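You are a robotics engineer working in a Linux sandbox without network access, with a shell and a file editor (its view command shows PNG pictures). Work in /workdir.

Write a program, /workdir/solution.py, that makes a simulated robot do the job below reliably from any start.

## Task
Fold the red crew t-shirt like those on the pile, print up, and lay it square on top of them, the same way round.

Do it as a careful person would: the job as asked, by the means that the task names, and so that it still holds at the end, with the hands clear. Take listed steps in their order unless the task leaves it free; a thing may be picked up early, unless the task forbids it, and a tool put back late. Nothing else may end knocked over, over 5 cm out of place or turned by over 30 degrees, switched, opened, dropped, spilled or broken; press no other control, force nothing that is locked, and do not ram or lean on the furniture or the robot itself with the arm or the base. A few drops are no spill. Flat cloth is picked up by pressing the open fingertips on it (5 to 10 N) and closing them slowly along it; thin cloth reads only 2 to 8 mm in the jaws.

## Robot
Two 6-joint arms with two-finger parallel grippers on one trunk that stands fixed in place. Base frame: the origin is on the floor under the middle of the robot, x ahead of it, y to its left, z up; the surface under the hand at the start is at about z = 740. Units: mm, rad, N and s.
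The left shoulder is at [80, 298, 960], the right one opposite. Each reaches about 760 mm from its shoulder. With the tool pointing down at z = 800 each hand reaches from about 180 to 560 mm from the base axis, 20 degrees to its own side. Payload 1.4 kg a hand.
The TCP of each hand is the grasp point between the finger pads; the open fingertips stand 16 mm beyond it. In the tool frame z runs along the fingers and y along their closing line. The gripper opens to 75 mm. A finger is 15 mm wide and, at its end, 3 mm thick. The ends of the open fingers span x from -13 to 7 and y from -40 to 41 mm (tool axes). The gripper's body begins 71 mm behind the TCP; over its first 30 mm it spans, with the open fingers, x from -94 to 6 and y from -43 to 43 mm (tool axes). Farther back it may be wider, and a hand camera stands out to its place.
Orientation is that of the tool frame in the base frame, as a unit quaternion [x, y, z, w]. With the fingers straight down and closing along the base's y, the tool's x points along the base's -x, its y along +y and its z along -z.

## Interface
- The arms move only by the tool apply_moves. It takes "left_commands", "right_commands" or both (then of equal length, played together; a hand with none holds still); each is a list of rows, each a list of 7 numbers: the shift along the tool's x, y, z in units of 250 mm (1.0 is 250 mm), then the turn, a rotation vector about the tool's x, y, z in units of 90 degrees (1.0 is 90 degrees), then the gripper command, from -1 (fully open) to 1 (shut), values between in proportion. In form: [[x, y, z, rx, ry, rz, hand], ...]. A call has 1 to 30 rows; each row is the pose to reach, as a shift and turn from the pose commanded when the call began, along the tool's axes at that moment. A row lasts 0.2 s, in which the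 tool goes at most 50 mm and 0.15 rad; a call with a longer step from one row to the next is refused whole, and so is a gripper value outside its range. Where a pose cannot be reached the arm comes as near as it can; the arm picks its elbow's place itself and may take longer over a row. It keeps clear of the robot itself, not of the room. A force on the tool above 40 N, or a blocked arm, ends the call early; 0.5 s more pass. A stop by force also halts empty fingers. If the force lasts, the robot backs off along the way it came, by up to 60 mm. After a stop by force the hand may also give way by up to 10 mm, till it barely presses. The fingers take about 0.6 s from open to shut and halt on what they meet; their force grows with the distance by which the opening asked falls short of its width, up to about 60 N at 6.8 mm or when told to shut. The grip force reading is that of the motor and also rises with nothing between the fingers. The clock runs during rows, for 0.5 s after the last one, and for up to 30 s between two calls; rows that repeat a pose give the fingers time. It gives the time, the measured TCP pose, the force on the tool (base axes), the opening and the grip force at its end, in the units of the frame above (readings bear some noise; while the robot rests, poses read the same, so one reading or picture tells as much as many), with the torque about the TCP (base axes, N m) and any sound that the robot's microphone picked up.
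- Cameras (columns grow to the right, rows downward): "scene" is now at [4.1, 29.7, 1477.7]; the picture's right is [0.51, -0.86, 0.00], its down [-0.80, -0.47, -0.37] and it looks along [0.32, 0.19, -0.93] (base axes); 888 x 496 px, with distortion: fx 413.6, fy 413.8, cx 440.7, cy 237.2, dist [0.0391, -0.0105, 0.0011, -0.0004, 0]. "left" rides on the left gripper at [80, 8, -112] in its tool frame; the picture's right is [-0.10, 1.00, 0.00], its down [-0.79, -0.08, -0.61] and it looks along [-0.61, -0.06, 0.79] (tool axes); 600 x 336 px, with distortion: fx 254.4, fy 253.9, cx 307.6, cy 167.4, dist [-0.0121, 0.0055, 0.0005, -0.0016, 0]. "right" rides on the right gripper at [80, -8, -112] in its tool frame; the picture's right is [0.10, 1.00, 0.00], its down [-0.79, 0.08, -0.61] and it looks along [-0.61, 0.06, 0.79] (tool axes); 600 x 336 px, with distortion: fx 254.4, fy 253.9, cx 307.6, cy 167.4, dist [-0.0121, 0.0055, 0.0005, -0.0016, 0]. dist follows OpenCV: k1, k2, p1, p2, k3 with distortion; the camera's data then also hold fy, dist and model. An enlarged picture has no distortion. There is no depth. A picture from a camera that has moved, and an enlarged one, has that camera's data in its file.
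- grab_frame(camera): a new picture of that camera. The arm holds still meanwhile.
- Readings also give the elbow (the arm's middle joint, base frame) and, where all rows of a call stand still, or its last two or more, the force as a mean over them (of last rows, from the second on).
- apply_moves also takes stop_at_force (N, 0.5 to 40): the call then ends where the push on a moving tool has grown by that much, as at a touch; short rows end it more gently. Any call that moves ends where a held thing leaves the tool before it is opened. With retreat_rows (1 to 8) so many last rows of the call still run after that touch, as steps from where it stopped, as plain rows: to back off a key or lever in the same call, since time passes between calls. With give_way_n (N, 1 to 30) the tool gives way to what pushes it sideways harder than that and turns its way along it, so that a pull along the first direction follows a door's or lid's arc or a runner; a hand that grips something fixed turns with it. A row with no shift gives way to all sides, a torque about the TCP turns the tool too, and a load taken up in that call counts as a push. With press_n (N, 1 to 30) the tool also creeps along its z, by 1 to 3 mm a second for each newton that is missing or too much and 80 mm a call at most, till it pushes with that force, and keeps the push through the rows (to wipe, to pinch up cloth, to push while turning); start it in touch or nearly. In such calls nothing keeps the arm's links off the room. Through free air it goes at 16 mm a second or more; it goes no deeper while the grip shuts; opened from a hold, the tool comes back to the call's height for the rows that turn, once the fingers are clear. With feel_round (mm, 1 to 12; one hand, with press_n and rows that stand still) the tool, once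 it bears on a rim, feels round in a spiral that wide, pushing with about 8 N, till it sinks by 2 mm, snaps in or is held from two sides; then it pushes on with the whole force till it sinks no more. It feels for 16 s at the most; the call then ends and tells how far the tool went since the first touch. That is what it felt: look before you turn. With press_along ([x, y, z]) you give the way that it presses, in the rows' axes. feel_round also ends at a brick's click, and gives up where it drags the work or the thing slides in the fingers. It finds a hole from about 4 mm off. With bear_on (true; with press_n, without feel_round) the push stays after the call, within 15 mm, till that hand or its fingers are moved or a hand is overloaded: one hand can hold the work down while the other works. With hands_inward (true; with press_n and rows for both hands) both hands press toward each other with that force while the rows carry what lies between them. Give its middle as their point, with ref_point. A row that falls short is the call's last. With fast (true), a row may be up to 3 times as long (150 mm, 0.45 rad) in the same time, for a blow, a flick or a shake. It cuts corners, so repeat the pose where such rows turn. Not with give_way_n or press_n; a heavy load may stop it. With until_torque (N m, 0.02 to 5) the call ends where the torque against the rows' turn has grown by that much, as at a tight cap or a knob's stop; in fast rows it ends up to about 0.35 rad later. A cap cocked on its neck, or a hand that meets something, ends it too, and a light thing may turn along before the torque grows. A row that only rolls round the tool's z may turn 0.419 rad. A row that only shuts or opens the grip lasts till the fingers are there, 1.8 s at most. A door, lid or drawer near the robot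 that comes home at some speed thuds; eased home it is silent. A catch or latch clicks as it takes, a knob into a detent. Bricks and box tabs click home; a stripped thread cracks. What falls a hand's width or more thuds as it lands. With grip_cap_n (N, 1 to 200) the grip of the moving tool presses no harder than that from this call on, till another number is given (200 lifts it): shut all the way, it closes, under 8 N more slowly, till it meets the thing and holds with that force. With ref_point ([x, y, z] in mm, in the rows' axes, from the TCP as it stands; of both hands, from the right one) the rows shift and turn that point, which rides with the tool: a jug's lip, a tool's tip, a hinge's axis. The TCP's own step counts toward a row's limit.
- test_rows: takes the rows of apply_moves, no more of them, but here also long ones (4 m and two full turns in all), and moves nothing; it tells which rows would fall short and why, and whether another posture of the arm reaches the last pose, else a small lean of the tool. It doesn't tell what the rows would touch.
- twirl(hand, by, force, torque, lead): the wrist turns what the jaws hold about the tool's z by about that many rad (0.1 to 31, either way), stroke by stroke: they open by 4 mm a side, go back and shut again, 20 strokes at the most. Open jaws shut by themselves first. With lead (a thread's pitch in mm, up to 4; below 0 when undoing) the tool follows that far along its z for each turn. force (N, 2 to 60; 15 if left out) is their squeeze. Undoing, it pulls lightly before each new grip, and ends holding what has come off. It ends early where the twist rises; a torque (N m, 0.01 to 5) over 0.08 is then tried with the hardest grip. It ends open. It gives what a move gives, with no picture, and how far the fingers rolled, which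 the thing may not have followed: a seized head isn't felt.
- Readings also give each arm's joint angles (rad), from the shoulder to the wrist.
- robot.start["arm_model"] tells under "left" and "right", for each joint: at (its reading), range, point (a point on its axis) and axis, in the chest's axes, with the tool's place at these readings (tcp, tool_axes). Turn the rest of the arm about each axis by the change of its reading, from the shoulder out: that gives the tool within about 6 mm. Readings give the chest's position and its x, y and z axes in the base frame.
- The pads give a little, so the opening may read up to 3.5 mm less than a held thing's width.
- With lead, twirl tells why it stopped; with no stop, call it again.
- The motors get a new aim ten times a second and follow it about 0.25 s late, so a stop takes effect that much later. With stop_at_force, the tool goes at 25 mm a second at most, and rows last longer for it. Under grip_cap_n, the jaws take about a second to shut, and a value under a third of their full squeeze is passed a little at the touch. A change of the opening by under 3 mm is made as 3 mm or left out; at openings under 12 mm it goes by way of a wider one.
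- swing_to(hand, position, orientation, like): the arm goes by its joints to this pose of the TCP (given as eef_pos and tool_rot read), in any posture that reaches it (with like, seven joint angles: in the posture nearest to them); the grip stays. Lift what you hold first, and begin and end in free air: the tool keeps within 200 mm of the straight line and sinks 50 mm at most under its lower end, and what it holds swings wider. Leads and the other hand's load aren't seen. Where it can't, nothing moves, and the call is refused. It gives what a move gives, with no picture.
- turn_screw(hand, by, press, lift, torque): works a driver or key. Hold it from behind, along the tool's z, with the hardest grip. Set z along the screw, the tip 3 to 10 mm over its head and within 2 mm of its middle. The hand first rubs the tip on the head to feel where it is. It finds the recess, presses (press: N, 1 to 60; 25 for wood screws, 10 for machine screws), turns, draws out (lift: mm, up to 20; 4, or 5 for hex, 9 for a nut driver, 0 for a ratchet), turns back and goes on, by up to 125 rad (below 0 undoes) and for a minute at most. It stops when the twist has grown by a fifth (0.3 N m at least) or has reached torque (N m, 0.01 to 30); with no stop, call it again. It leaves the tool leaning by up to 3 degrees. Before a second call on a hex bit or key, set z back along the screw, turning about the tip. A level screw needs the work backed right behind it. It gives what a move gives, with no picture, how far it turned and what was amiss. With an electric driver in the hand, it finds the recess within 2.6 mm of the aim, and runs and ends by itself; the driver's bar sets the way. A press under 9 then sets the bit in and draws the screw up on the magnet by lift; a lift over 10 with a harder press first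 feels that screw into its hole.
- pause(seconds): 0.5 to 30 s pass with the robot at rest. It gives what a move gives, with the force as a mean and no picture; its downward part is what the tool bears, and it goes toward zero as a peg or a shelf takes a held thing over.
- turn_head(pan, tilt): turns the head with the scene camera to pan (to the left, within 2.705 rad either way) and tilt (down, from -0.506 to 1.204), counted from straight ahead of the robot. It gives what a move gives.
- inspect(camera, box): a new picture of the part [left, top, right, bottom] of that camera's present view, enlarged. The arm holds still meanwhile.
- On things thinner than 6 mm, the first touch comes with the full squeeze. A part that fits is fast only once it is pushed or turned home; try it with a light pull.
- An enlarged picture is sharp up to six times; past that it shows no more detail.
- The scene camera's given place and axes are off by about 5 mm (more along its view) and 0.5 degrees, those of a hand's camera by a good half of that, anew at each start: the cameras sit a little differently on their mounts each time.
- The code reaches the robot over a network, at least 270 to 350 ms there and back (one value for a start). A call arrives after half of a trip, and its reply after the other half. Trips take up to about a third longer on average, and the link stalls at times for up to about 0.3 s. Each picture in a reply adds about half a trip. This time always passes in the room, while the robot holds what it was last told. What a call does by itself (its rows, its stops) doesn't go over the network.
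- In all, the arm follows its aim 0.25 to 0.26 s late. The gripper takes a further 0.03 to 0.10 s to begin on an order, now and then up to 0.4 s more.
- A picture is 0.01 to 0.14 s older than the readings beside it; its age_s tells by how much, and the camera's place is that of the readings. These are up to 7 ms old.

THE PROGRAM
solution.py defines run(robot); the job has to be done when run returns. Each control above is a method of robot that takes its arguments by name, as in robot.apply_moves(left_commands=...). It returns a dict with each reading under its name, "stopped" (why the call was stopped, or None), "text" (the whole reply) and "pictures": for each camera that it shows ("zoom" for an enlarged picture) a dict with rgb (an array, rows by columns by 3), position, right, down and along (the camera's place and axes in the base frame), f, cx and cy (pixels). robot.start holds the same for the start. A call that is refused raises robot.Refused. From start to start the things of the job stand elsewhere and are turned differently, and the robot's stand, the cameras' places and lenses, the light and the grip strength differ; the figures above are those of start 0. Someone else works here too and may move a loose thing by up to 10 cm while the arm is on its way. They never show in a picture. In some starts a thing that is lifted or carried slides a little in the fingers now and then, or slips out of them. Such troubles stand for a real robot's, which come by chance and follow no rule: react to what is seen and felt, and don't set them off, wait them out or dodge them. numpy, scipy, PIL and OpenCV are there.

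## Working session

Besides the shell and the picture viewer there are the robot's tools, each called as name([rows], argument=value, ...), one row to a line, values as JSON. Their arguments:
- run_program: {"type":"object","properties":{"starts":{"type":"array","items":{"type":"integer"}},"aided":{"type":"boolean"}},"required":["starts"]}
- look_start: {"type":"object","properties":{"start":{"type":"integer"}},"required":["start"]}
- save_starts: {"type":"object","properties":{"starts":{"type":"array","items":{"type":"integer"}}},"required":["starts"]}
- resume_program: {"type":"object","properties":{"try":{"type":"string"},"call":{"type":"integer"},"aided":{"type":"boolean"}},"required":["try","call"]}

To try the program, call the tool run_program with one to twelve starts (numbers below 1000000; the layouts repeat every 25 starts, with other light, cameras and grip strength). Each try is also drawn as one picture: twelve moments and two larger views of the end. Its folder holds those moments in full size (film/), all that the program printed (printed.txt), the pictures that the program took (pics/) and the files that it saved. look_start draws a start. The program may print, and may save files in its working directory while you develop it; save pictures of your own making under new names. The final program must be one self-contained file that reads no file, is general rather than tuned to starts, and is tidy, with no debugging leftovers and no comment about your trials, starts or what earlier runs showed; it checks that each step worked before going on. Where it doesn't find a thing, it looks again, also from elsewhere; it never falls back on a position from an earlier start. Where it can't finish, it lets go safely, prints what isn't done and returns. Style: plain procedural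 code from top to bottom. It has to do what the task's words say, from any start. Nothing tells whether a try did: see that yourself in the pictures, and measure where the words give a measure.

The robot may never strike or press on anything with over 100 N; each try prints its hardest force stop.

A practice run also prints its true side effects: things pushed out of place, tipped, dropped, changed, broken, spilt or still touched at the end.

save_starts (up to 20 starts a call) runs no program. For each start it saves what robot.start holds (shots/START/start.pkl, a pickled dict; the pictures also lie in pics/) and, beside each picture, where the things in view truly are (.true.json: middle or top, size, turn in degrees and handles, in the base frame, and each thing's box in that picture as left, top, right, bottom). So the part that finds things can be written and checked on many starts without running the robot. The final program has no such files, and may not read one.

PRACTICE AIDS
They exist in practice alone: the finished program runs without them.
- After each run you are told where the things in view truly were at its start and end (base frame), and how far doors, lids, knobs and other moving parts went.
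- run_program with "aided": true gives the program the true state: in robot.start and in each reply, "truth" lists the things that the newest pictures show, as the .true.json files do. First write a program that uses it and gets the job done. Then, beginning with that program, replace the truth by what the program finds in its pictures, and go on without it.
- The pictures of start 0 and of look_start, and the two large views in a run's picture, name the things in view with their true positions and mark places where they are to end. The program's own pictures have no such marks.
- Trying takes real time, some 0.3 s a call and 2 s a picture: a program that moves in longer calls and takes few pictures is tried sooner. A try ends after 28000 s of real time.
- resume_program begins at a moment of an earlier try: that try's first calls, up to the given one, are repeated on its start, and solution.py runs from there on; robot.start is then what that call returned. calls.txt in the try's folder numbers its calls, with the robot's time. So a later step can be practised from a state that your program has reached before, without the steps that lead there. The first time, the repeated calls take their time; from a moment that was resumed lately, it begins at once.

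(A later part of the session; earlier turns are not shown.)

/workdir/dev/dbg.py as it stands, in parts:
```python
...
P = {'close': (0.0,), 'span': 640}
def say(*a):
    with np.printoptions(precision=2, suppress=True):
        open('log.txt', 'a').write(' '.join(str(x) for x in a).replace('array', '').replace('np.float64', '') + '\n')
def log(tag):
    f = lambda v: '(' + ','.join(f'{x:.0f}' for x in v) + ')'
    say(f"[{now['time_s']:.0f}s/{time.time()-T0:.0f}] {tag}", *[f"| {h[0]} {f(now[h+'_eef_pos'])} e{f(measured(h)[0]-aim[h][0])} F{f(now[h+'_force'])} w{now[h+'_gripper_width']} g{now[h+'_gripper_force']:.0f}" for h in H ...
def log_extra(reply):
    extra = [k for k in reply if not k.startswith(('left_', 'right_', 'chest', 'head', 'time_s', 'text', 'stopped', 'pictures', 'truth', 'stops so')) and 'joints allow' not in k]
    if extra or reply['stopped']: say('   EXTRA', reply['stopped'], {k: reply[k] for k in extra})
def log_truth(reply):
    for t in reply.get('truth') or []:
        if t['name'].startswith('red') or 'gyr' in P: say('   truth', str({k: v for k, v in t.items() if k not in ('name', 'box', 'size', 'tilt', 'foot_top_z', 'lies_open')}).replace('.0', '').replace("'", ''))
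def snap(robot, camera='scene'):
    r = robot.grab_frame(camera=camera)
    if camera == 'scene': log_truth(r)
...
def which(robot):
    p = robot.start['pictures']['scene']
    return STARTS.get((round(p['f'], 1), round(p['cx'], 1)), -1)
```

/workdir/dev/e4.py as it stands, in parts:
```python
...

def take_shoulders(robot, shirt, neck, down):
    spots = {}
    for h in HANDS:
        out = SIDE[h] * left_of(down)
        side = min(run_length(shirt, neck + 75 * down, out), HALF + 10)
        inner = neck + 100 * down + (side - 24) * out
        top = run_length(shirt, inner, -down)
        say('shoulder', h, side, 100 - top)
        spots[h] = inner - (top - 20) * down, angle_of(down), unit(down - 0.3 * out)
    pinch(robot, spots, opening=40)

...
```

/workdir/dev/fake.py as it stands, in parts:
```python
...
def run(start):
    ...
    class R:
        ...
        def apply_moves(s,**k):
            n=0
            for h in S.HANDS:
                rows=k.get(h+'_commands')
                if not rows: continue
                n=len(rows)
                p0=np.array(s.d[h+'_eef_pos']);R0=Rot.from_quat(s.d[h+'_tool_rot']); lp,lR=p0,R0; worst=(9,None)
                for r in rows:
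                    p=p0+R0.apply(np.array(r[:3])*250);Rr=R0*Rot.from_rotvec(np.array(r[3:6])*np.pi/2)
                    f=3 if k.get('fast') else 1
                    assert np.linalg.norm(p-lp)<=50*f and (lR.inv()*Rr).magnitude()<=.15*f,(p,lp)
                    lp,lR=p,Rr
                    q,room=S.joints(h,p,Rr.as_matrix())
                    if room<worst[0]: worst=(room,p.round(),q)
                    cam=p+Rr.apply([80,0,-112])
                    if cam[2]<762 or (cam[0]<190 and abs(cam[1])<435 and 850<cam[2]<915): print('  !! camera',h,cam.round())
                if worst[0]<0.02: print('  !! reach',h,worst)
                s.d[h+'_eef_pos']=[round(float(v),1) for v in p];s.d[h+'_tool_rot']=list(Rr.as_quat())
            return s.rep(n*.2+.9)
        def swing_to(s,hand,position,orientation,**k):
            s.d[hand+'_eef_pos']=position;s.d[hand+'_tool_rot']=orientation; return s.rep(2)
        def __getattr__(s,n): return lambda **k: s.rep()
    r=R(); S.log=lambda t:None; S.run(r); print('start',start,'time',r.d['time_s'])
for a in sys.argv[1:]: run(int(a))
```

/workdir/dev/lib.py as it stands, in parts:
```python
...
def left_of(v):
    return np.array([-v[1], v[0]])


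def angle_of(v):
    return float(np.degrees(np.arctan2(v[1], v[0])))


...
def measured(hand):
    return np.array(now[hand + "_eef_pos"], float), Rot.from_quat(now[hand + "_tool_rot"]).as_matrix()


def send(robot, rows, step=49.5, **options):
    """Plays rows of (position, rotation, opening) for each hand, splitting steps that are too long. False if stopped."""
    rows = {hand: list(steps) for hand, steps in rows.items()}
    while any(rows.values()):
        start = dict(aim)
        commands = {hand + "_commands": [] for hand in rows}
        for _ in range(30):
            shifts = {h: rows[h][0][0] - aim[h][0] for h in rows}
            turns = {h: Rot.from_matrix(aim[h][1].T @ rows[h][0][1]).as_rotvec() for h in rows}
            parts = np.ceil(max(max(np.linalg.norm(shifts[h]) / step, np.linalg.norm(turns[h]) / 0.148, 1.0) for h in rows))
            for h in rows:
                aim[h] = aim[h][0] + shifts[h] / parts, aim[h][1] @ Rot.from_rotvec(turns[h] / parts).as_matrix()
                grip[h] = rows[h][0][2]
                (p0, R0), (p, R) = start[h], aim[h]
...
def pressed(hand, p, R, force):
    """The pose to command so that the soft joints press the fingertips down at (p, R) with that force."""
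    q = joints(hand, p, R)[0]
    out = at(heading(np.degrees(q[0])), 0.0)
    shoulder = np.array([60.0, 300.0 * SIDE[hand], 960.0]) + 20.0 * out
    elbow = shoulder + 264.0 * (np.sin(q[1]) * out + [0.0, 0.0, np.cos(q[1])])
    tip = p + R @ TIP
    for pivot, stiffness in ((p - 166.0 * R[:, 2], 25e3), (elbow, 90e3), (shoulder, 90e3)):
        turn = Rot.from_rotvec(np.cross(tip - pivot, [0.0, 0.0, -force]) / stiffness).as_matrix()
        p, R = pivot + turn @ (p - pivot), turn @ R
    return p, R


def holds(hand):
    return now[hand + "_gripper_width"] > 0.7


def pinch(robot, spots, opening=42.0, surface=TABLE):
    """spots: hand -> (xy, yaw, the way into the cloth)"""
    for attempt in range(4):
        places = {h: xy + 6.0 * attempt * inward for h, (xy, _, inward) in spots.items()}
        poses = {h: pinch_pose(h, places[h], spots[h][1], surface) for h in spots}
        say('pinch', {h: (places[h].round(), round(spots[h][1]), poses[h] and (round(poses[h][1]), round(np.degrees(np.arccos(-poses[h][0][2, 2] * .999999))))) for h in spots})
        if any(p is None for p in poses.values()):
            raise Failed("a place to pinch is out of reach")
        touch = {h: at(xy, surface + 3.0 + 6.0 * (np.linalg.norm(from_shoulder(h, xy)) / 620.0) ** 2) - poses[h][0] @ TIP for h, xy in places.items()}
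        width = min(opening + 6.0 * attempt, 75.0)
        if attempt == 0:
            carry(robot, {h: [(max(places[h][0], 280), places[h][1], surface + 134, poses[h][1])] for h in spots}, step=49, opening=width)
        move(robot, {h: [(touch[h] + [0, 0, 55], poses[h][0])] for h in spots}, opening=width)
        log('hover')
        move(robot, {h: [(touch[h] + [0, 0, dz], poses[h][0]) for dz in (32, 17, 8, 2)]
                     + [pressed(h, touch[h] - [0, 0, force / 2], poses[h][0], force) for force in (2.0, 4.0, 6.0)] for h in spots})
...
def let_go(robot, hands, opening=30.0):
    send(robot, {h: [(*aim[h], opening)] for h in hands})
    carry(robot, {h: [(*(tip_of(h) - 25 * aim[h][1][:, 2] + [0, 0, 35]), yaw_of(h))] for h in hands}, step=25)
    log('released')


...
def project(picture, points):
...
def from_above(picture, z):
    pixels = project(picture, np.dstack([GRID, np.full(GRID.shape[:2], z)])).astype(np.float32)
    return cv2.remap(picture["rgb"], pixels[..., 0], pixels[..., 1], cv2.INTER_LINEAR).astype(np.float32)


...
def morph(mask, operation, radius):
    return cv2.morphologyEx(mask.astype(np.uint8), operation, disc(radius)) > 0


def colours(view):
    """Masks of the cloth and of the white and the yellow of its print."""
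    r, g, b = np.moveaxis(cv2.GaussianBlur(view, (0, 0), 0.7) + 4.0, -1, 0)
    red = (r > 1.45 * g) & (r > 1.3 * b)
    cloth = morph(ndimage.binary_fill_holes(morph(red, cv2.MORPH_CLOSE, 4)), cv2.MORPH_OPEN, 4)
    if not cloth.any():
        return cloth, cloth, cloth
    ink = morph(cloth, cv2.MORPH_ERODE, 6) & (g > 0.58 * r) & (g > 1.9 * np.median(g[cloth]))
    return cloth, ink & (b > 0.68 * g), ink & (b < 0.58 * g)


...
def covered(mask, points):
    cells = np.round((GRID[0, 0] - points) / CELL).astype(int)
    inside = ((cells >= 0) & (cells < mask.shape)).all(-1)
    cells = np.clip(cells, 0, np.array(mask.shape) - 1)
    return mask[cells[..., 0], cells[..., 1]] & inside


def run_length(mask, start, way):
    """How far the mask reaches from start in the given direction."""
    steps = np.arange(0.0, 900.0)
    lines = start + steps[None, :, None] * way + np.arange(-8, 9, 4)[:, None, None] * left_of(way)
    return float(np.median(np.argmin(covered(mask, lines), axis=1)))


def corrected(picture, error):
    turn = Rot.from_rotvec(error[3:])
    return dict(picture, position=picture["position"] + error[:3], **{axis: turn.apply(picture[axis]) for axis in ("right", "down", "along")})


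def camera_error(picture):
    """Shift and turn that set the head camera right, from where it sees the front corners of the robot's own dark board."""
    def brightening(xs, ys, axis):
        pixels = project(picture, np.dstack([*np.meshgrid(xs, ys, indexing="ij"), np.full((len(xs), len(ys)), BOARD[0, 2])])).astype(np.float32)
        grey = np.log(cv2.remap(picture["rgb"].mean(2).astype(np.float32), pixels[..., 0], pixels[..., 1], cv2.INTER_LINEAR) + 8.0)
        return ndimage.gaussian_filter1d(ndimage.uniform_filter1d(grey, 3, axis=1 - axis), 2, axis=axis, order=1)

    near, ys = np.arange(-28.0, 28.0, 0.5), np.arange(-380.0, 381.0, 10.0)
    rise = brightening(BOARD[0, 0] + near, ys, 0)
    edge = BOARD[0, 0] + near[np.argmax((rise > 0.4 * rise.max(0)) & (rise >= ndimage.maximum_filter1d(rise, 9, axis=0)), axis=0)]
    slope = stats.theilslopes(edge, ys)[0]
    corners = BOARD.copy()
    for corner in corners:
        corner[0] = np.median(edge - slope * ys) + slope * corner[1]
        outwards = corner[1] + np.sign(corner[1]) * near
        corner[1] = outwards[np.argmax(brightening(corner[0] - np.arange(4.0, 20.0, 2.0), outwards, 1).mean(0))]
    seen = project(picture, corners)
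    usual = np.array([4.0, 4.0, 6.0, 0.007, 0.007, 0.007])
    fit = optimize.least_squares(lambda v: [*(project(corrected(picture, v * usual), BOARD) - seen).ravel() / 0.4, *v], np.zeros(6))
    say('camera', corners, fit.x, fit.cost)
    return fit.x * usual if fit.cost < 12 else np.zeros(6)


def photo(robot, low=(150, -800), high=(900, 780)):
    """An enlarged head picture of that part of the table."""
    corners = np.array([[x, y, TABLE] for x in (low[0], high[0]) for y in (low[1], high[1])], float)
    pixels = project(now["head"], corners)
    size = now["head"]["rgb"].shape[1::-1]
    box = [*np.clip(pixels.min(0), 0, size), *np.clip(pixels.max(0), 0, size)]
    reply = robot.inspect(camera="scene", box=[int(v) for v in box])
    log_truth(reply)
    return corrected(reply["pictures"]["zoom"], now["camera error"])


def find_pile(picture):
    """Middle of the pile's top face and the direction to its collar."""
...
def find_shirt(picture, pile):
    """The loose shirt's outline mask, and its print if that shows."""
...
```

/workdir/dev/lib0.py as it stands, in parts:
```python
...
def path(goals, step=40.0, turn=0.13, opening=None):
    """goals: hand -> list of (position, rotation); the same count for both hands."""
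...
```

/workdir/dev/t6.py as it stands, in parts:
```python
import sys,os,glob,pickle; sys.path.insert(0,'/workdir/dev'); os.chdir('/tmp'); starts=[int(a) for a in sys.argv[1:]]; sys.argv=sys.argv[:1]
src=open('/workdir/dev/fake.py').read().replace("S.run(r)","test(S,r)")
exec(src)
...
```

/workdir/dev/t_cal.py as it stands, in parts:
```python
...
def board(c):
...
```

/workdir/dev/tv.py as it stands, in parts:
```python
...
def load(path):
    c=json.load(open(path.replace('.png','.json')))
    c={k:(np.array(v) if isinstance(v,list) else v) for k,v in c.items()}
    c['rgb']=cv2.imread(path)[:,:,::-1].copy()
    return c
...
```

View /tmp/a.png

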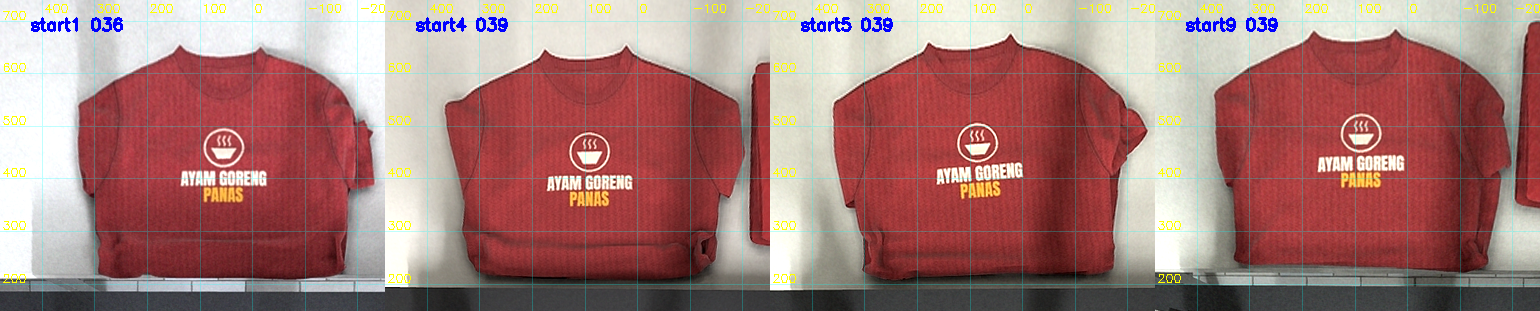

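```bash
cd /workdir; cat > dev/t_panel.py <<'E'
import sys,glob,os,cv2,numpy as np
sys.path.insert(0,'/workdir/dev')
from tv import load
import lib as S
from scipy import ndimage
S.say=lambda *a:None
def creases(picture,mark,z,half=180):
    emblem,up=mark
    view=S.from_above(picture,z)
    cloth,white,yellow=S.colours(view)
    along,across=(S.GRID-emblem)@up,np.abs((S.GRID-emblem)@S.left_of(up))
    plain=(across<half)&(along>-135)&(along<150)&(np.hypot(along-190,across)>112)&S.morph(cloth,cv2.MORPH_ERODE,12)&~S.morph(S.morph(white|yellow,cv2.MORPH_CLOSE,20),cv2.MORPH_DILATE,16)
    g=ndimage.gaussian_gradient_magnitude(np.log(view[...,0]+8),1.6)/S.CELL
    return g*plain
items=[]
for run,ks in (('009',[1,2]),('010',[1,3])):
  for k in ks:
    for d in sorted(glob.glob(f'/workdir/runs/{run}_start*'),key=lambda s:int(s.split('start')[1])):
        items.append((d,k))
ims=[]
for d,k in items:
    err=S.camera_error(load(sorted(glob.glob(d+'/pics/*_scene.png'))[1])); fs=sorted(glob.glob(d+'/pics/*_zoom.png'))
    c=S.corrected(load(fs[k]),err); pile=S.find_pile(S.corrected(load(fs[0]),err)); shirt,mark=S.find_shirt(c,pile); e,up=mark; L=S.left_of(up)
    g=creases(c,mark,744)
    rl=lambda a,l,w:int(S.run_length(shirt,e+a*up+l*L,w))
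    print(d[-11:].replace('start',''),k,'ang %4.0f'%S.angle_of(up),'cre',[int((g>t).sum()*4) for t in (.010,.014,.02)],'f',[rl(0,l,-up) for l in (190,0,-190)],'top',[rl(0,l,up) for l in (138,78,0,-78,-138)],'side',[(rl(a,0,L),rl(a,0,-L)) for a in (-135,40)])
    A,B=np.meshgrid(np.arange(230,-230,-3.4),np.arange(330,-330,-3.4),indexing='ij'); P=e+A[...,None]*up+B[...,None]*L
    uv=S.project(c,np.dstack([P,A*0+744])).astype(np.float32); im=cv2.remap(cv2.GaussianBlur(c['rgb'],(0,0),.6),uv[...,0],uv[...,1],cv2.INTER_LINEAR)[:,:,::-1]
    im=np.clip(im*(180/np.percentile(im[40:90,60:130,2],50)),0,255).astype(np.uint8).copy(); im[S.covered(g>.014,P)]=(255,255,0)
    cv2.putText(im,d[-11:].replace('start','').strip('/')+f' {k}',(2,12),0,.45,(255,0,0),1); ims.append(im)
cv2.imwrite('/tmp/a.png',np.vstack([np.hstack(ims[i:i+8]) for i in range(0,len(ims),8)]))
E
python3 dev/t_panel.py; grep -E "^\[" runs/010_start11/log.txt | awk '{printf "%s%s ", $1,substr($2,1,3)}'
```

```text
/009_0 1 ang    4 cre [1080, 176, 0] f [279, 303, 315] top [152, 180, 166, 184, 160] side [(239, 239), (271, 281)]
/009_1 1 ang   20 cre [6332, 3680, 2312] f [0, 396, 480] top [65, 95, 137, 126, 113] side [(183, 243), (173, 333)]
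/009_2 1 ang   15 cre [10536, 6360, 2968] f [0, 360, 415] top [57, 171, 157, 171, 149] side [(189, 232), (143, 305)]
/009_3 1 ang   -1 cre [3796, 740, 4] f [327, 325, 322] top [150, 181, 164, 183, 160] side [(238, 237), (272, 283)]
/009_4 1 ang    4 cre [3704, 1668, 628] f [301, 300, 327] top [149, 177, 164, 182, 160] side [(243, 237), (263, 281)]
/009_5 1 ang   19 cre [8928, 5772, 3268] f [0, 405, 455] top [64, 147, 120, 125, 103] side [(178, 249), (144, 266)]
/009_6 1 ang   -1 cre [2092, 228, 0] f [332, 328, 329] top [153, 184, 167, 182, 159] side [(240, 235), (288, 283)]
/009_7 1 ang   18 cre [10872, 6596, 3400] f [359, 420, 476] top [88, 77, 66, 31, 24] side [(211, 234), (210, 57)]
/009_8 1 ang   14 cre [13340, 8384, 5332] f [0, 344, 408] top [81, 173, 173, 154, 123] side [(189, 236), (150, 256)]
/009_9 1 ang   17 cre [1144, 356, 64] f [0, 367, 446] top [0, 66, 158, 136, 127] side [(166, 248), (95, 340)]
009_10 1 ang   11 cre [5896, 1732, 160] f [334, 363, 410] top [144, 162, 134, 136, 134] side [(237, 241), (247, 318)]
009_13 1 ang    4 cre [2200, 724, 100] f [290, 314, 327] top [153, 183, 168, 187, 163] side [(240, 241), (270, 295)]
/009_0 2 ang    1 cre [2056, 100, 12] f [161, 163, 167] top [170, 197, 178, 189, 163] side [(253, 238), (293, 284)]
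/009_1 2 ang   -2 cre [13244, 6720, 2596] f [175, 187, 182] top [144, 170, 199, 199, 166] side [(208, 257), (240, 293)]
/009_2 2 ang   -1 cre [11704, 7948, 5224] f [172, 174, 178] top [156, 191, 173, 188, 160] side [(242, 239), (227, 282)]
/009_3 2 ang   -0 cre [640, 0, 0] f [172, 175, 170] top [161, 190, 172, 190, 163] side [(253, 240), (284, 287)]
/009_4 2 ang   -0 cre [2176, 252, 0] f [174, 174, 171] top [173, 199, 183, 198, 168] side [(247, 234), (306, 279)]
/009_5 2 ang    4 cre [14300, 9908, 6824] f [133, 150, 167] top [203, 197, 186, 192, 168] side [(153, 244), (228, 298)]
/009_6 2 ang   -1 cre [2736, 560, 40] f [172, 182, 186] top [165, 196, 179, 198, 173] side [(237, 250), (289, 304)]
/009_7 2 ang   -0 cre [1336, 172, 0] f [195, 199, 196] top [156, 189, 176, 190, 165] side [(242, 249), (296, 291)]
/009_8 2 ang    5 cre [15656, 10552, 6512] f [142, 162, 185] top [186, 174, 170, 177, 156] side [(228, 236), (245, 275)]
/009_9 2 ang    5 cre [7068, 2012, 292] f [147, 164, 174] top [178, 193, 178, 195, 166] side [(247, 244), (269, 306)]
009_10 2 ang    1 cre [3560, 628, 12] f [171, 180, 184] top [167, 201, 181, 196, 174] side [(239, 250), (289, 292)]
009_13 2 ang   -1 cre [1424, 524, 240] f [166, 157, 152] top [164, 193, 182, 195, 180] side [(244, 247), (298, 301)]
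/010_0 1 ang    1 cre [312, 0, 0] f [297, 280, 303] top [163, 193, 177, 192, 161] side [(247, 238), (279, 280)]
/010_1 1 ang   13 cre [9896, 6232, 3548] f [0, 350, 386] top [116, 191, 170, 150, 124] side [(196, 236), (157, 267)]
/010_2 1 ang   -4 cre [7684, 3392, 1344] f [231, 208, 205] top [157, 187, 172, 183, 159] side [(246, 228), (256, 272)]
/010_3 1 ang   -3 cre [3884, 780, 8] f [272, 268, 253] top [162, 188, 174, 187, 156] side [(254, 232), (294, 280)]
/010_4 1 ang   13 cre [12880, 7844, 4224] f [0, 341, 406] top [107, 171, 169, 140, 107] side [(183, 228), (153, 237)]
/010_5 1 ang   12 cre [13992, 8044, 3652] f [299, 342, 401] top [130, 163, 160, 128, 100] side [(216, 238), (237, 242)]
/010_6 1 ang   -3 cre [8416, 4088, 1780] f [232, 229, 218] top [163, 190, 173, 183, 157] side [(247, 228), (266, 272)]
/010_7 1 ang   -4 cre [412, 0, 0] f [301, 277, 269] top [162, 192, 175, 190, 162] side [(246, 240), (293, 271)]
/010_8 1 ang   -1 cre [3064, 252, 0] f [288, 281, 274] top [160, 191, 172, 188, 161] side [(251, 234), (288, 281)]
/010_9 1 ang   10 cre [12912, 8332, 4544] f [0, 354, 394] top [113, 174, 154, 132, 100] side [(183, 233), (151, 254)]
010_10 1 ang   -4 cre [9048, 4672, 2220] f [245, 219, 217] top [162, 192, 175, 189, 162] side [(255, 231), (264, 276)]
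010_11 1 ang   -4 cre [1784, 172, 0] f [305, 301, 287] top [165, 193, 181, 193, 165] side [(245, 235), (294, 273)]
/010_0 3 ang   -6 cre [9696, 3704, 912] f [167, 167, 171] top [164, 180, 187, 196, 171] side [(219, 252), (258, 300)]
/010_1 3 ang   -6 cre [5024, 1364, 140] f [157, 155, 154] top [178, 191, 185, 186, 186] side [(250, 231), (302, 259)]
/010_2 3 ang   -5 cre [5780, 1872, 500] f [159, 161, 166] top [169, 180, 172, 180, 160] side [(239, 232), (273, 282)]
/010_3 3 ang   -7 cre [1136, 92, 8] f [162, 159, 155] top [167, 194, 181, 194, 176] side [(247, 247), (291, 290)]
/010_4 3 ang   -5 cre [3220, 628, 8] f [155, 160, 162] top [174, 198, 179, 194, 168] side [(252, 242), (303, 292)]
/010_5 3 ang   -5 cre [4676, 1948, 572] f [158, 155, 155] top [172, 194, 180, 196, 170] side [(249, 244), (301, 290)]
/010_6 3 ang   -8 cre [3628, 1176, 304] f [161, 165, 171] top [165, 191, 173, 187, 160] side [(235, 234), (278, 277)]
/010_7 3 ang   -5 cre [8864, 3480, 428] f [196, 181, 187] top [139, 170, 154, 171, 145] side [(242, 229), (287, 277)]
/010_8 3 ang   -6 cre [5480, 1612, 292] f [161, 162, 161] top [169, 189, 175, 192, 171] side [(250, 243), (306, 308)]
/010_9 3 ang   10 cre [14232, 7912, 2980] f [176, 212, 258] top [131, 173, 158, 174, 145] side [(234, 234), (241, 312)]
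010_10 3 ang  -28 cre [15852, 8376, 3260] f [348, 199, 167] top [159, 175, 177, 173, 145] side [(242, 220), (330, 252)]
010_11 3 ang   -5 cre [3236, 1240, 252] f [162, 163, 161] top [165, 196, 180, 195, 169] side [(246, 246), (303, 300)]
[3s/5]car [9s/15]car [10s/17]hov [12s/60]tou [16s/223]clo [18s/288]rai [22s/453]car [28s/646]car [30s/746]car [30s/746]rel [34s/752]car [40s/764]car [41s/766]hov [43s/807]tou [46s/899]clo [47s/943]rai [51s/1085]car [56s/1274]car [59s/1354]car [59s/1354]rel [64s/1363]car [68s/1372]car [73s/1425]car [75s/1442]car [78s/1446]car [82s/1453]car [84s/1454]hov [86s/1514]tou [89s/1711]clo [91s/1792]rai [99s/2166]car [105s/2420]car [109s/2709]car [113s/2865]car [113s/2865]rel [118s/2881]car [122s/2890]car [127s/3010]car [129s/3020]car [134s/3026]car 
```

View /tmp/a.png

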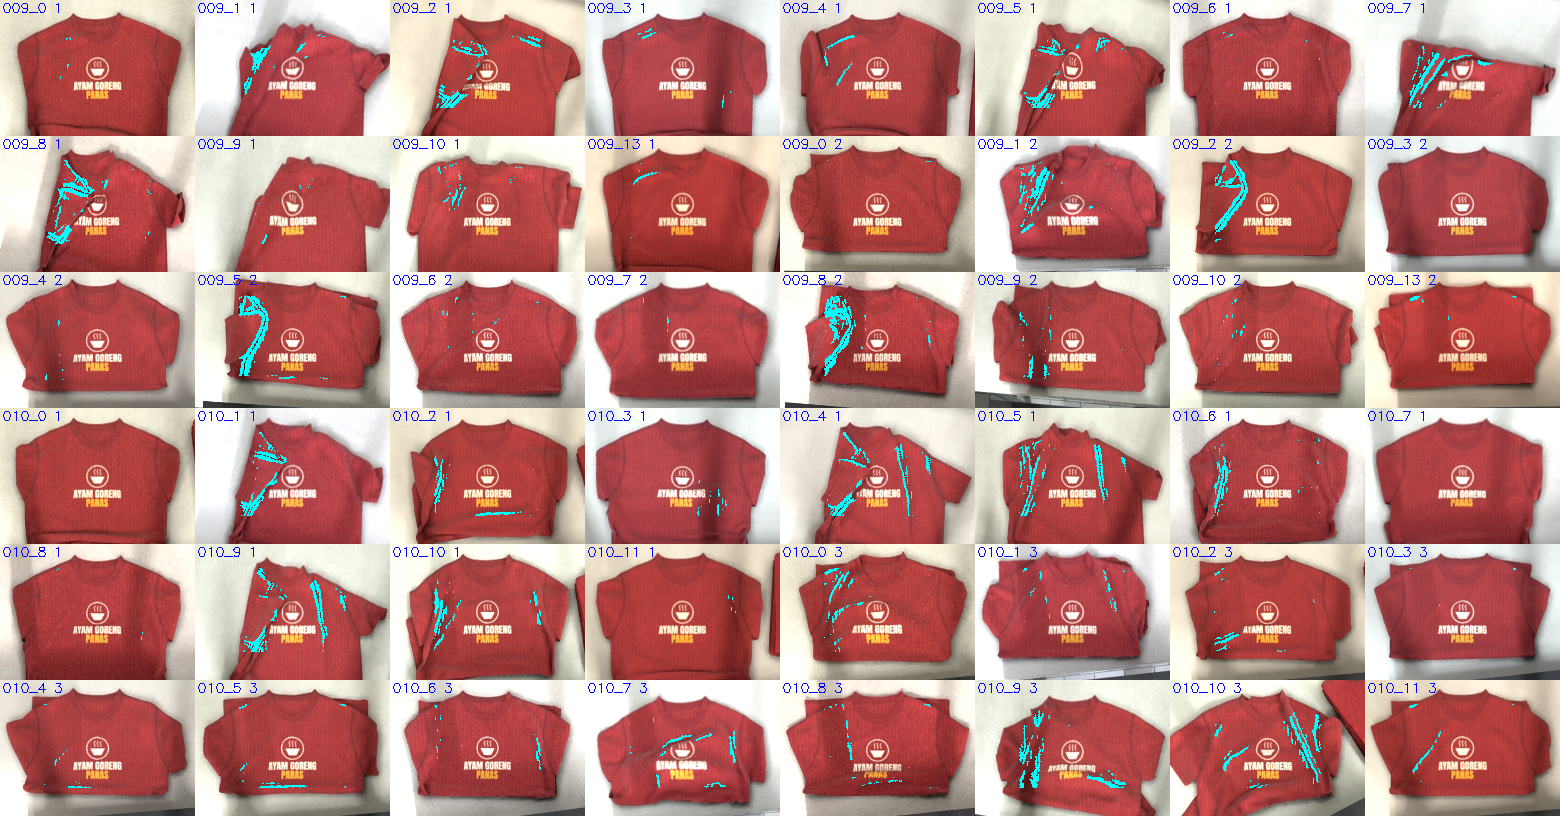

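```bash
cd /workdir; cp dev/lib.py dev/lib7.py; cat > dev/main.py <<'E'
"""Folds the loose t-shirt and lays it on the pile.

1. The shirt is lifted by its side seams and drawn out flat on the table, print up.
2. It is lifted at the waist and laid down again, which folds the hem half under.
3. The pile, which only the right arm reaches, is slid to where both arms do.
4. The shirt is lifted along its right fold line and draped on the pile, which folds both sides under.
5. The pile is slid back to its place.

Lengths are in mm and angles in degrees, in the base frame. A "place" is a pair of a point and a direction to the collar.
"""
import cv2
import numpy as np
from scipy import ndimage, optimize, stats
from scipy.spatial.transform import Rotation as Rot, Slerp

HANDS = ("left", "right")
SIDE = {"left": 1.0, "right": -1.0}
DOWN = np.diag([-1.0, 1.0, -1.0])
TIP = np.array([-3.0, 0.0, 16.0])
BOARD = np.array([[160.0, 411.5, 890.0], [160.0, -411.5, 890.0]])  # front corners of the board that carries the arms

TABLE = 740.0
PILE_TOP = 779.0
PILE_HALF_LENGTH = 186.0
PILE_HALF_WIDTH = 143.0
PILE_MIDDLE = 14.5  # this and the next three are counted from the round emblem of the print
WAIST_FOLD = 170.0
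SIDE_FOLD = 135.0
SHOULDER = 167.0

CELL = 2.0
GRID = np.stack(np.meshgrid(np.arange(960.0, 100.0, -CELL), np.arange(820.0, -820.0, -CELL), indexing="ij"), -1)

now = {}   # the newest readings
aim = {}   # hand -> commanded position and axes
grip = {}  # hand -> commanded opening
seen = {}  # what the last look showed


class Failed(Exception):
    pass


# ---------------------------------------------------------------- geometry

def unit(v):
    return np.asarray(v, float) / max(np.linalg.norm(v), 1e-9)


def at(xy, z):
    return np.array([xy[0], xy[1], z], float)


def left_of(v):
    return np.array([-v[1], v[0]])


def angle_of(v):
    return float(np.degrees(np.arctan2(v[1], v[0])))


def heading(degrees):
    return np.array([np.cos(np.radians(degrees)), np.sin(np.radians(degrees))])


def turned(v, degrees):
    return heading(degrees) @ [v, left_of(v)]


def wrap(degrees):
    return (degrees + 180.0) % 360.0 - 180.0


def point_of(place, along, leftwards):
    return place[0] + along * place[1] + leftwards * left_of(place[1])


def relative(place, points):
    return (points - place[0]) @ place[1], (points - place[0]) @ left_of(place[1])


def pile_corners(pile, margin=0.0):
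    return np.array([point_of(pile, a * (PILE_HALF_LENGTH + margin), b * (PILE_HALF_WIDTH + margin)) for a in (-1, 1) for b in (-1, 1)])


def from_shoulder(hand, p):
    return np.array([p[0] - 60.0, p[1] - 300.0 * SIDE[hand]])


def joints(hand, p, R):
    """The arm's joint angles for a tool pose, and its least room (rad or dm) to joint limits, the board and the table."""
    w = p - 166.2 * R[:, 2] - 44.0 * R[:, 0] - [60.0, 300.0 * SIDE[hand], 960.0]
    out = unit([w[0], w[1], 0.0])
    across = np.array([-out[1], out[0], 0.0])
    pitch = np.arctan2(-R[2, 2], R[:, 2] @ out)
    r, h = w @ out - 74.0 * np.cos(pitch) - 20.0, w[2] + 74.0 * np.sin(pitch)
    d = np.hypot(r, h)
    if d > 513.0:
        return None, (513.0 - d) / 100.0
    elbow = np.arccos(np.clip((264.0 ** 2 + 252.2 ** 2 - d * d) / (2 * 264.0 * 252.2), -1, 1))
    q2 = np.arctan2(r, h) - np.arccos(np.clip((264.0 ** 2 + d * d - 252.2 ** 2) / (2 * 264.0 * d), -1, 1))
    q4 = pitch - (q2 - elbow + np.pi / 2) - 0.240
    q5 = np.arcsin(np.clip(R[:, 2] @ across, -1, 1))
    x0 = -np.sin(pitch) * out - [0, 0, np.cos(pitch)]
    q6 = np.arctan2(np.cross(x0, R[:, 0]) @ R[:, 2], x0 @ R[:, 0])
    q = np.array([np.arctan2(out[1], out[0]), q2, elbow + 0.0975, q4, q5, q6])
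    room = min(2.059 - q2, q2 + 1.536, (513.0 - d) / 100.0, q[2] - 0.3, 1.536 - abs(q4), 1.536 - abs(q5), 2.059 - abs(q6),
               (w[:2] @ unit(from_shoulder(hand, p)) - 45.0) / 100.0)
    for offset, radius in (((80, 0, -112), 26), ((-44, 0, -135), 36), ((0, 45, -90), 10), ((0, -45, -90), 10)):
        x, y, z = p + R @ offset
        room = min(room, (min(max(x - 160, abs(y) - 420, z - 900), z - TABLE) - radius) / 100.0)
    return q, room


def tool(hand, p, yaw, tilt, lean, sway=0.0):
    """Tool axes for fingers turned by yaw, tilted about their closing line, swayed along it and leaning away from the shoulder."""
    bearing = angle_of(from_shoulder(hand, p))
    turn = np.clip(yaw - bearing, -112.0, 112.0)
    return (Rot.from_euler("ZYZ", [bearing, -lean, turn], degrees=True) * Rot.from_euler("YX", [-tilt, sway], degrees=True)).as_matrix() @ DOWN


def pose(hand, p, yaw, tilt=0.0, sway=0.0):
    """The most upright tool axes with which the fingertips reach p."""
    options = []
    for lean in sorted(range(-30, 150, 2), key=abs):
        R = tool(hand, p, yaw, tilt, lean, sway)
        options.append((joints(hand, p - R @ TIP, R)[1], R))
        if options[-1][0] > 0.07:
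            break
    return max(options, key=lambda option: option[0])[1]


def pinch_pose(hand, xy, yaw):
    """Tool axes and yaw for a pinch at xy, as near to the given yaw as the arm's reach allows."""
    bearing = angle_of(from_shoulder(hand, xy))
    options = []
    for change in range(0, 121, 6):
        other = yaw + np.clip(bearing - yaw, -change, change)
        options += [(change + 0.6 * abs(tilt), other, tilt, 0) for tilt in range(-26, 43, 2)]
        options += [(change + 2.0 * abs(lean), other, 0, lean) for lean in range(-4, 9, 2)]
    for _, other, tilt, lean in sorted(options):
        R = tool(hand, xy, other, tilt, lean)
        p = at(xy, TABLE + 5) - R @ TIP
        if joints(hand, p, R)[1] > 0.05 and joints(hand, p + [0, 0, 58], R)[1] > 0.02:
            return R, other
    raise Failed("a place to pinch is out of reach")


def pressed(hand, p, R, force):
    """The pose to command so that the soft joints press the fingertips down at (p, R) with that force."""
    q = joints(hand, p, R)[0]
    out = at(heading(np.degrees(q[0])), 0.0)
    shoulder = np.array([60.0, 300.0 * SIDE[hand], 960.0]) + 20.0 * out
    elbow = shoulder + 264.0 * (np.sin(q[1]) * out + [0.0, 0.0, np.cos(q[1])])
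    tip = p + R @ TIP
    for pivot, stiffness in ((p - 166.0 * R[:, 2], 25e3), (elbow, 90e3), (shoulder, 90e3)):
        turn = Rot.from_rotvec(np.cross(tip - pivot, [0.0, 0.0, -force]) / stiffness).as_matrix()
        p, R = pivot + turn @ (p - pivot), turn @ R
    return p - [0.0, 0.0, force / 2], R


# ---------------------------------------------------------------- seeing

def project(picture, points):
    d = points - picture["position"]
    depth = np.maximum(d @ picture["along"], 1.0)
    x, y = d @ picture["right"] / depth, d @ picture["down"] / depth
    if "dist" in picture:
        k1, k2, p1, p2, k3 = picture["dist"]
        r2 = np.minimum(x * x + y * y, 3.0)
        gain = 1 + k1 * r2 + k2 * r2 ** 2 + k3 * r2 ** 3
        x, y = x * gain + 2 * p1 * x * y + p2 * (r2 + 2 * x * x), y * gain + p1 * (r2 + 2 * y * y) + 2 * p2 * x * y
    return np.stack([picture["cx"] + picture["f"] * x, picture["cy"] + picture.get("fy", picture["f"]) * y], -1)


def from_above(picture, z, grid=GRID):
    """The picture's colours at the grid's points on the level z."""
    pixels = project(picture, np.dstack([grid, np.full(grid.shape[:2], z)])).astype(np.float32)
    return cv2.remap(picture["rgb"].astype(np.float32), pixels[..., 0], pixels[..., 1], cv2.INTER_LINEAR)


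def corrected(picture, error):
    turn = Rot.from_rotvec(error[3:])
    return dict(picture, position=picture["position"] + error[:3], **{axis: turn.apply(picture[axis]) for axis in ("right", "down", "along")})


def brightening(picture, xs, ys, axis):
    grey = np.log(from_above(picture, BOARD[0, 2], np.dstack(np.meshgrid(xs, ys, indexing="ij"))).mean(2) + 8.0)
    return ndimage.gaussian_filter1d(ndimage.uniform_filter1d(grey, 3, axis=1 - axis), 2, axis=axis, order=1)


def camera_error(picture):
    """Shift and turn that set the head camera right, from where it sees the front corners of the robot's own dark board."""
    near, ys = np.arange(-28.0, 28.0, 0.5), np.arange(-380.0, 381.0, 10.0)
    rise = brightening(picture, BOARD[0, 0] + near, ys, 0)
    peaks = (rise > 0.4 * rise.max(0)) & (rise >= ndimage.maximum_filter1d(rise, 9, axis=0))
    edge = BOARD[0, 0] + near[np.argmax(peaks, axis=0)]
    slope = stats.theilslopes(edge, ys)[0]
    corners = BOARD.copy()
    for corner in corners:
        corner[0] = np.median(edge - slope * ys) + slope * corner[1]
        outwards = corner[1] + np.sign(corner[1]) * near
        corner[1] = outwards[np.argmax(brightening(picture, corner[0] - np.arange(4.0, 20.0, 2.0), outwards, 1).mean(0))]
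    pixels = project(picture, corners)
    usual = np.array([4.0, 4.0, 6.0, 0.007, 0.007, 0.007])
    fit = optimize.least_squares(lambda v: [*(project(corrected(picture, v * usual), BOARD) - pixels).ravel() / 0.4, *v], np.zeros(6))
    say('camera', corners.ravel(), fit.x, fit.cost)
    return fit.x * usual if fit.cost < 12 else np.zeros(6)


def aim_head(robot, pan, tilt):
    robot.turn_head(pan=pan, tilt=tilt)
    picture = robot.grab_frame(camera="scene")["pictures"]["scene"]
    pixels = project(picture, np.array([[x, y, TABLE] for x in (150.0, 900.0) for y in (-800.0, 780.0)]))
    size = picture["rgb"].shape[1::-1]
    box = [int(v) for v in (*np.clip(pixels.min(0), 0, size), *np.clip(pixels.max(0), 0, size))]
    seen.update(head=(pan, tilt), error=camera_error(picture), box=box)


def photo(robot):
    """An enlarged head picture of the table."""
    reply = robot.inspect(camera="scene", box=seen["box"])
    log_truth(reply)
    return corrected(reply["pictures"]["zoom"], seen["error"])


def morph(mask, operation, radius):
    size = 2 * int(round(radius / CELL)) + 1
    return cv2.morphologyEx(mask.astype(np.uint8), operation, cv2.getStructuringElement(cv2.MORPH_ELLIPSE, (size, size))) > 0


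def area(mask):
    return mask.sum() * CELL ** 2


def blobs(mask, least_area):
    labels, count = ndimage.label(mask)
    return sorted((m for m in (labels == i + 1 for i in range(count)) if area(m) >= least_area), key=area, reverse=True)


def run_length(mask, start, way):
    """How far the mask reaches from start in the given direction."""
    points = start + np.arange(0.0, 900.0)[None, :, None] * way + np.arange(-8, 9, 4)[:, None, None] * left_of(way)
    covered = ndimage.map_coordinates(mask.astype(np.uint8), np.moveaxis((GRID[0, 0] - points) / CELL, -1, 0), order=0)
    return float(np.median(np.argmin(covered, axis=1)))


def colours(view):
    """Masks of the cloth and of the white and the yellow of its print."""
    r, g, b = np.moveaxis(cv2.GaussianBlur(view, (0, 0), 0.7) + 4.0, -1, 0)
    red = (r > 1.45 * g) & (r > 1.3 * b)
    cloth = morph(ndimage.binary_fill_holes(morph(red, cv2.MORPH_CLOSE, 4)), cv2.MORPH_OPEN, 4)
    if not cloth.any():
        return cloth, cloth, cloth
    ink = morph(cloth, cv2.MORPH_ERODE, 6) & (g > 0.58 * r) & (g > 1.9 * np.median(g[cloth]))
    return cloth, ink & (b > 0.68 * g), ink & (b < 0.58 * g)


def prints(white, yellow):
    """The place of each print's round emblem, which stands above a white and a yellow line of text."""
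    found = []
    for word in blobs(morph(yellow, cv2.MORPH_CLOSE, 8), 500):
        foot = GRID[word].mean(0)
        ink = GRID[white] - foot
        ink = ink[np.linalg.norm(ink, axis=1) < 145]
        if len(ink) < 200:
            continue
        turns = angle_of(ink.mean(0)) + np.arange(-25, 25.1, 0.5)
        lines = np.array([np.histogram(ink @ heading(t), 300, (-150, 150))[0] for t in turns], float)
        sharpness = np.square(ndimage.gaussian_filter1d(lines, 2)).sum(1)
        up = heading(turns[np.argmax(ndimage.gaussian_filter1d(sharpness, 3))])
        emblem = ink[ink @ up > 52]
        across = np.mean(np.percentile(emblem @ left_of(up), [3, 97])) if len(emblem) > 60 else 0.0
        found.append((point_of((foot, up), 90.0, across), up))
    return found


def find_pile(picture):
    """The place of the pile's middle: it has the print with a straight edge at half the pile's width to its right."""
    cloth, white, yellow = colours(from_above(picture, PILE_TOP))
    pile, least = None, 45.0
    for emblem, up in prints(white, yellow):
        heights = np.arange(-110.0, 111.0, 10.0)
        edge = np.array([run_length(cloth, emblem + h * up, -left_of(up)) for h in heights])
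        slope, width = np.polyfit(heights, edge, 1)
        misfit = abs(width - PILE_HALF_WIDTH) + 3 * np.std(edge - slope * heights) + 100 * abs(slope)
        if misfit < least:
            pile, least = (emblem + PILE_MIDDLE * up, up), misfit
    say('pile', pile and (pile[0], angle_of(pile[1])), least)
    return pile


def covered_by(picture, pile):
    """Mask of the part of the table that the pile hides."""
    eye, corners = picture["position"], pile_corners(pile, 7.0)
    behind = eye[:2] + (corners - eye[:2]) * (eye[2] - TABLE) / (eye[2] - PILE_TOP)
    cells = np.round((GRID[0, 0] - np.vstack([corners, behind])) / CELL).astype(np.int32)[:, ::-1]
    return cv2.fillConvexPoly(np.zeros(GRID.shape[:2], np.uint8), cv2.convexHull(cells), 1) > 0


def look(robot):
    """Notes the pile, the loose shirt's outline and its print in `seen`, turning the head if one of them does not show."""
    park(robot)
    found = False
    for head in ((0.0, 1.0), (0.2, 1.06), (-0.2, 1.06), (0.0, 1.0)):
        if seen.get("head") != head:
            aim_head(robot, *head)
        picture = photo(robot)
        pile = find_pile(picture) or seen.get("pile")
        if pile is None:
            continue
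        view = from_above(picture, TABLE + 4)
        cloth, white, yellow = colours(view)
        loose = cloth & ~covered_by(picture, pile)
        pieces = blobs(morph(loose, cv2.MORPH_OPEN, 12), 15000)
        found = bool(pieces)
        if found:
            shirt = morph(pieces[0], cv2.MORPH_DILATE, 12) & loose
            marks = prints(white & shirt, yellow & shirt)
            seen.update(pile=pile, cloth=cloth, shirt=shirt, mark=marks[0] if marks else None, red=view[..., 0], ink=white | yellow)
            if marks:
                break
    if not found:
        raise Failed("the shirt or the pile is not in view")


def disturbed(robot):
    """Whether cloth now lies where there was none at the last look."""
    cloth = colours(from_above(photo(robot), TABLE + 4))[0]
    say('disturbed', area(cloth & ~morph(seen["cloth"], cv2.MORPH_DILATE, 10)))
    return area(cloth & ~morph(seen["cloth"], cv2.MORPH_DILATE, 10)) > 1500


def shirt_extent(along, leftwards, degrees):
    """How far the shirt reaches from that point of its print, in a direction counted from the collar's."""
    return run_length(seen["shirt"], point_of(seen["mark"], along, leftwards), turned(seen["mark"][1], degrees))


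def rumple():
    """How far the shirt's chest is from lying open and smooth; up to 1 is good."""
    along, across = relative(seen["mark"], GRID)
    plain = (np.abs(across) < 180) & (np.abs(along - 10) < 140) & (np.hypot(along - 190, across) > 112)
    plain &= morph(seen["shirt"], cv2.MORPH_ERODE, 12) & ~morph(morph(seen["ink"], cv2.MORPH_CLOSE, 20), cv2.MORPH_DILATE, 16)
    creases = area(plain & (ndimage.gaussian_gradient_magnitude(np.log(seen["red"] + 8.0), 1.6) > 0.028))
    shoulders = min(shirt_extent(0, side * SIDE_FOLD, 0) for side in (-1, 1))
    neck = min(shirt_extent(0, side * 78, 0) for side in (-1, 1))
    seams = min(shirt_extent(-130, 0, side * 90) for side in (-1, 1))
    say('rumple', seen["mark"][0], round(angle_of(seen["mark"][1])), 'creases', creases, 'shoulders', shoulders, 'neck', neck, 'seams', seams)
    return max(creases / 3000, (SHOULDER - shoulders) / 20, (195 - neck) / 22, (240 - seams) / 22)


def print_on(picture, pile):
    """The place of the print that lies on top of the pile."""
    marks = prints(*colours(from_above(picture, PILE_TOP + 15))[1:])
    marks = [mark for mark in marks if np.linalg.norm(mark[0] - pile[0]) < 260]
    return min(marks, key=lambda mark: np.linalg.norm(mark[0] - pile[0]), default=None)


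# ---------------------------------------------------------------- moving

def measured(hand):
    return np.array(now[hand + "_eef_pos"], float), Rot.from_quat(now[hand + "_tool_rot"]).as_matrix()


def tip_of(hand):
    return aim[hand][0] + aim[hand][1] @ TIP


def yaw_of(hand):
    p, R = aim[hand]
    upright = Rot.align_vectors([[0.0, 0.0, -1.0]], [R[:, 2]])[0].as_matrix() @ R
    bearing = angle_of(from_shoulder(hand, p))
    return bearing + wrap(angle_of(-upright[:2, 0]) - bearing)


def holds(hand):
    return grip[hand] == 0 and now[hand + "_gripper_width"] > 0.7


def send(robot, rows, step=49.5, **options):
    """Plays rows of (position, axes, opening) for each hand, splitting steps that are too long. False if it was stopped."""
    rows = {hand: list(steps) for hand, steps in rows.items()}
    while any(rows.values()):
        start = dict(aim)
        commands = {hand: [] for hand in rows}
        while any(rows[h] and len(commands[h]) < 30 for h in rows):
            shifts = {h: rows[h][0][0] - aim[h][0] for h in rows}
            turns = {h: Rot.from_matrix(aim[h][1].T @ rows[h][0][1]).as_rotvec() for h in rows}
            parts = np.ceil(max(max(np.linalg.norm(shifts[h]) / step, np.linalg.norm(turns[h]) / 0.148, 1.0) for h in rows))
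            for h in rows:
                aim[h] = aim[h][0] + shifts[h] / parts, aim[h][1] @ Rot.from_rotvec(turns[h] / parts).as_matrix()
                grip[h] = rows[h][0][2]
                (p0, R0), (p, R) = start[h], aim[h]
                commands[h].append([*(R0.T @ (p - p0) / 250.0), *(Rot.from_matrix(R0.T @ R).as_rotvec() / (np.pi / 2)), 1.0 - grip[h] / 37.5])
                if parts == 1:
                    rows[h].pop(0)
        reply = robot.apply_moves(**{hand + "_commands": steps for hand, steps in commands.items()}, **options)
        now.update(reply)
        log_extra(reply)
        for hand in rows:
            if reply["stopped"] or any(key.startswith(hand + " hand out of reach") for key in reply):
                aim[hand] = measured(hand)
        if reply["stopped"]:
            return False
    return True


def carry(robot, ways, step=40.0, opening=None, slant=None):
    """Moves the fingertips together through way points (x, y, z, yaw). slant: hand -> (tilt, sway) of its tool."""
    tracks = {}
    for hand, way in ways.items():
        way = np.array([[*tip_of(hand), yaw_of(hand)], *way], float)
        fine = np.concatenate([np.linspace(a, b, 5)[1:] for a, b in zip(way, way[1:])])
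        turns = [aim[hand][1]] + [pose(hand, w[:3], w[3], *(slant or {}).get(hand, ())) for w in fine]
        tracks[hand] = np.vstack([way[0, :3], fine[:, :3]]) - np.array(turns) @ TIP, Rot.from_matrix(turns)
    cost = np.max([np.maximum(np.linalg.norm(np.diff(p, axis=0), axis=1) / step, (R[:-1].inv() * R[1:]).magnitude() / 0.145)
                   for p, R in tracks.values()], axis=0)
    clock = np.concatenate([[0.0], np.cumsum(cost + 1e-6)])
    ticks = np.linspace(0.0, clock[-1], int(np.ceil(clock[-1])) + 1)[1:]
    rows = {}
    for hand, (p, R) in tracks.items():
        points = np.stack([np.interp(ticks, clock, column) for column in p.T], 1)
        width = grip[hand] if opening is None else opening
        rows[hand] = [(point, axes, width) for point, axes in zip(points, Slerp(clock, R)(ticks).as_matrix())]
    return send(robot, rows)


def park(robot):
    """Takes the hands out of the head camera's view of the table."""
    ways = {}
    for hand in HANDS:
        p, s = tip_of(hand), SIDE[hand]
        if np.linalg.norm(p - [120, s * 560, 984]) > 30:
            ways[hand] = [(np.clip(p[0], 280, 650), p[1], max(p[2], 910), yaw_of(hand)),
                          (330, s * max(420, s * p[1]), 964, s * 30), (120, s * 560, 984, s * 60)]
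    if ways and not carry(robot, ways, step=49):
        for hand in ways:
            carry(robot, {hand: ways[hand][1:]})
    aim.update({hand: measured(hand) for hand in ways})


def pinch(robot, spots, opening, force, thickness=0.7):
    """Pinches up cloth at least that thick. spots: hand -> (xy, yaw, way into the cloth). False if it has moved or is not caught."""
    for attempt in range(3):
        points = {h: xy + 7.0 * attempt * inward for h, (xy, _, inward) in spots.items()}
        poses = {h: pinch_pose(h, points[h], spots[h][1]) for h in spots}
        say('pinch', {h: (points[h].round(), round(spots[h][1]), round(poses[h][1]), round(np.degrees(np.arccos(-poses[h][0][2, 2] * .999999)))) for h in spots})
        touch = {}
        for h, xy in points.items():
            sag = 3.0 + 6.0 * (np.linalg.norm(from_shoulder(h, xy)) / 620.0) ** 2
            touch[h] = at(xy, TABLE + sag) - poses[h][0] @ TIP, poses[h][0]
        width = min(opening + 5.0 * attempt, 75.0)
        if attempt == 0:
            carry(robot, {h: [(max(xy[0], 280), xy[1], TABLE + 134, poses[h][1])] for h, xy in points.items()}, step=49, opening=width)
        send(robot, {h: [(*aim[h], width)] * (attempt > 0) + [(p + [0, 0, 55], R, width)] for h, (p, R) in touch.items()})
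        log('hover')
        if attempt == 0 and disturbed(robot):
            return False
        send(robot, {h: [(p + [0, 0, dz], R, width) for dz in (32, 17, 8, 2)] + [(*pressed(h, p, R, push), width) for push in (2.0, 4.0, 6.0)]
                     for h, (p, R) in touch.items()})
        log('touched')
        more = {h: np.clip(force + attempt - now[h + "_force"][2], 0.0, 6.0) for h in spots}
        send(robot, {h: [(*pressed(h, p, R, 6.0 + more[h] * share), g) for share, g in ((0.5, width), (1.0, width), (1.0, 0.0))]
                     for h, (p, R) in touch.items()}, grip_cap_n=45)
        log('closed')
        send(robot, {h: [(p + [0, 0, 14], R, 0.0)] for h, (p, R) in touch.items()}, step=20)
        log('raised')
        spots = {h: spots[h] for h in spots if now[h + "_gripper_width"] < thickness}
        if not spots:
            break
    if not all(map(holds, HANDS)):
        let_go(robot)
    return all(map(holds, HANDS))


def let_go(robot):
    log('down')
    send(robot, {h: [(*aim[h], 30.0)] for h in HANDS})
    carry(robot, {h: [(*(tip_of(h) - 25 * aim[h][1][:, 2] + [0, 0, 35]), yaw_of(h))] for h in HANDS}, step=25)
    log('released')


# ---------------------------------------------------------------- spreading and halving

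def hang_and_lay(robot, end, span, drop, yaw, path):
    """Lets the held shirt hang free, then draws it down towards the robot along path, given as (ahead of end, height)."""
    ways = {}
    for h in HANDS:
        p = tip_of(h)
        ways[h] = [(max(p[0] + 20, 290), p[1], TABLE + 90, yaw_of(h))]
        ways[h] += [(*point_of(end, ahead, SIDE[h] * span / 2), TABLE + z, yaw + angle_of(end[1]))
                    for ahead, z in [(290, drop - 60), (370, drop + 60), *path]]
    if not carry(robot, {h: way[:4] for h, way in ways.items()}):
        carry(robot, {h: way[3:4] for h, way in ways.items()})
    log('hanging')
    snap(robot)
    if not carry(robot, {h: way[4:] for h, way in ways.items()}, step=32):
        carry(robot, {h: way[-2:] for h, way in ways.items()})
    let_go(robot)


def spread(robot):
    """Lifts the shirt by its side seams, well below the waist, so that its upper half falls open."""
    if seen["mark"] is None or abs(angle_of(seen["mark"][1])) > 50:
        points = GRID[seen["shirt"]]
        near = points[points[:, 0] < points[:, 0].min() + 90]
        seen["mark"] = near[np.argmin(np.linalg.norm(near - near.mean(0), axis=1))] + [225, 0], heading(0)
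    bunched = shirt_extent(0, 0, 0) + shirt_extent(0, 0, 180) < 430 and shirt_extent(0, 0, 0) < 135
    spots = {}
    for h in HANDS:
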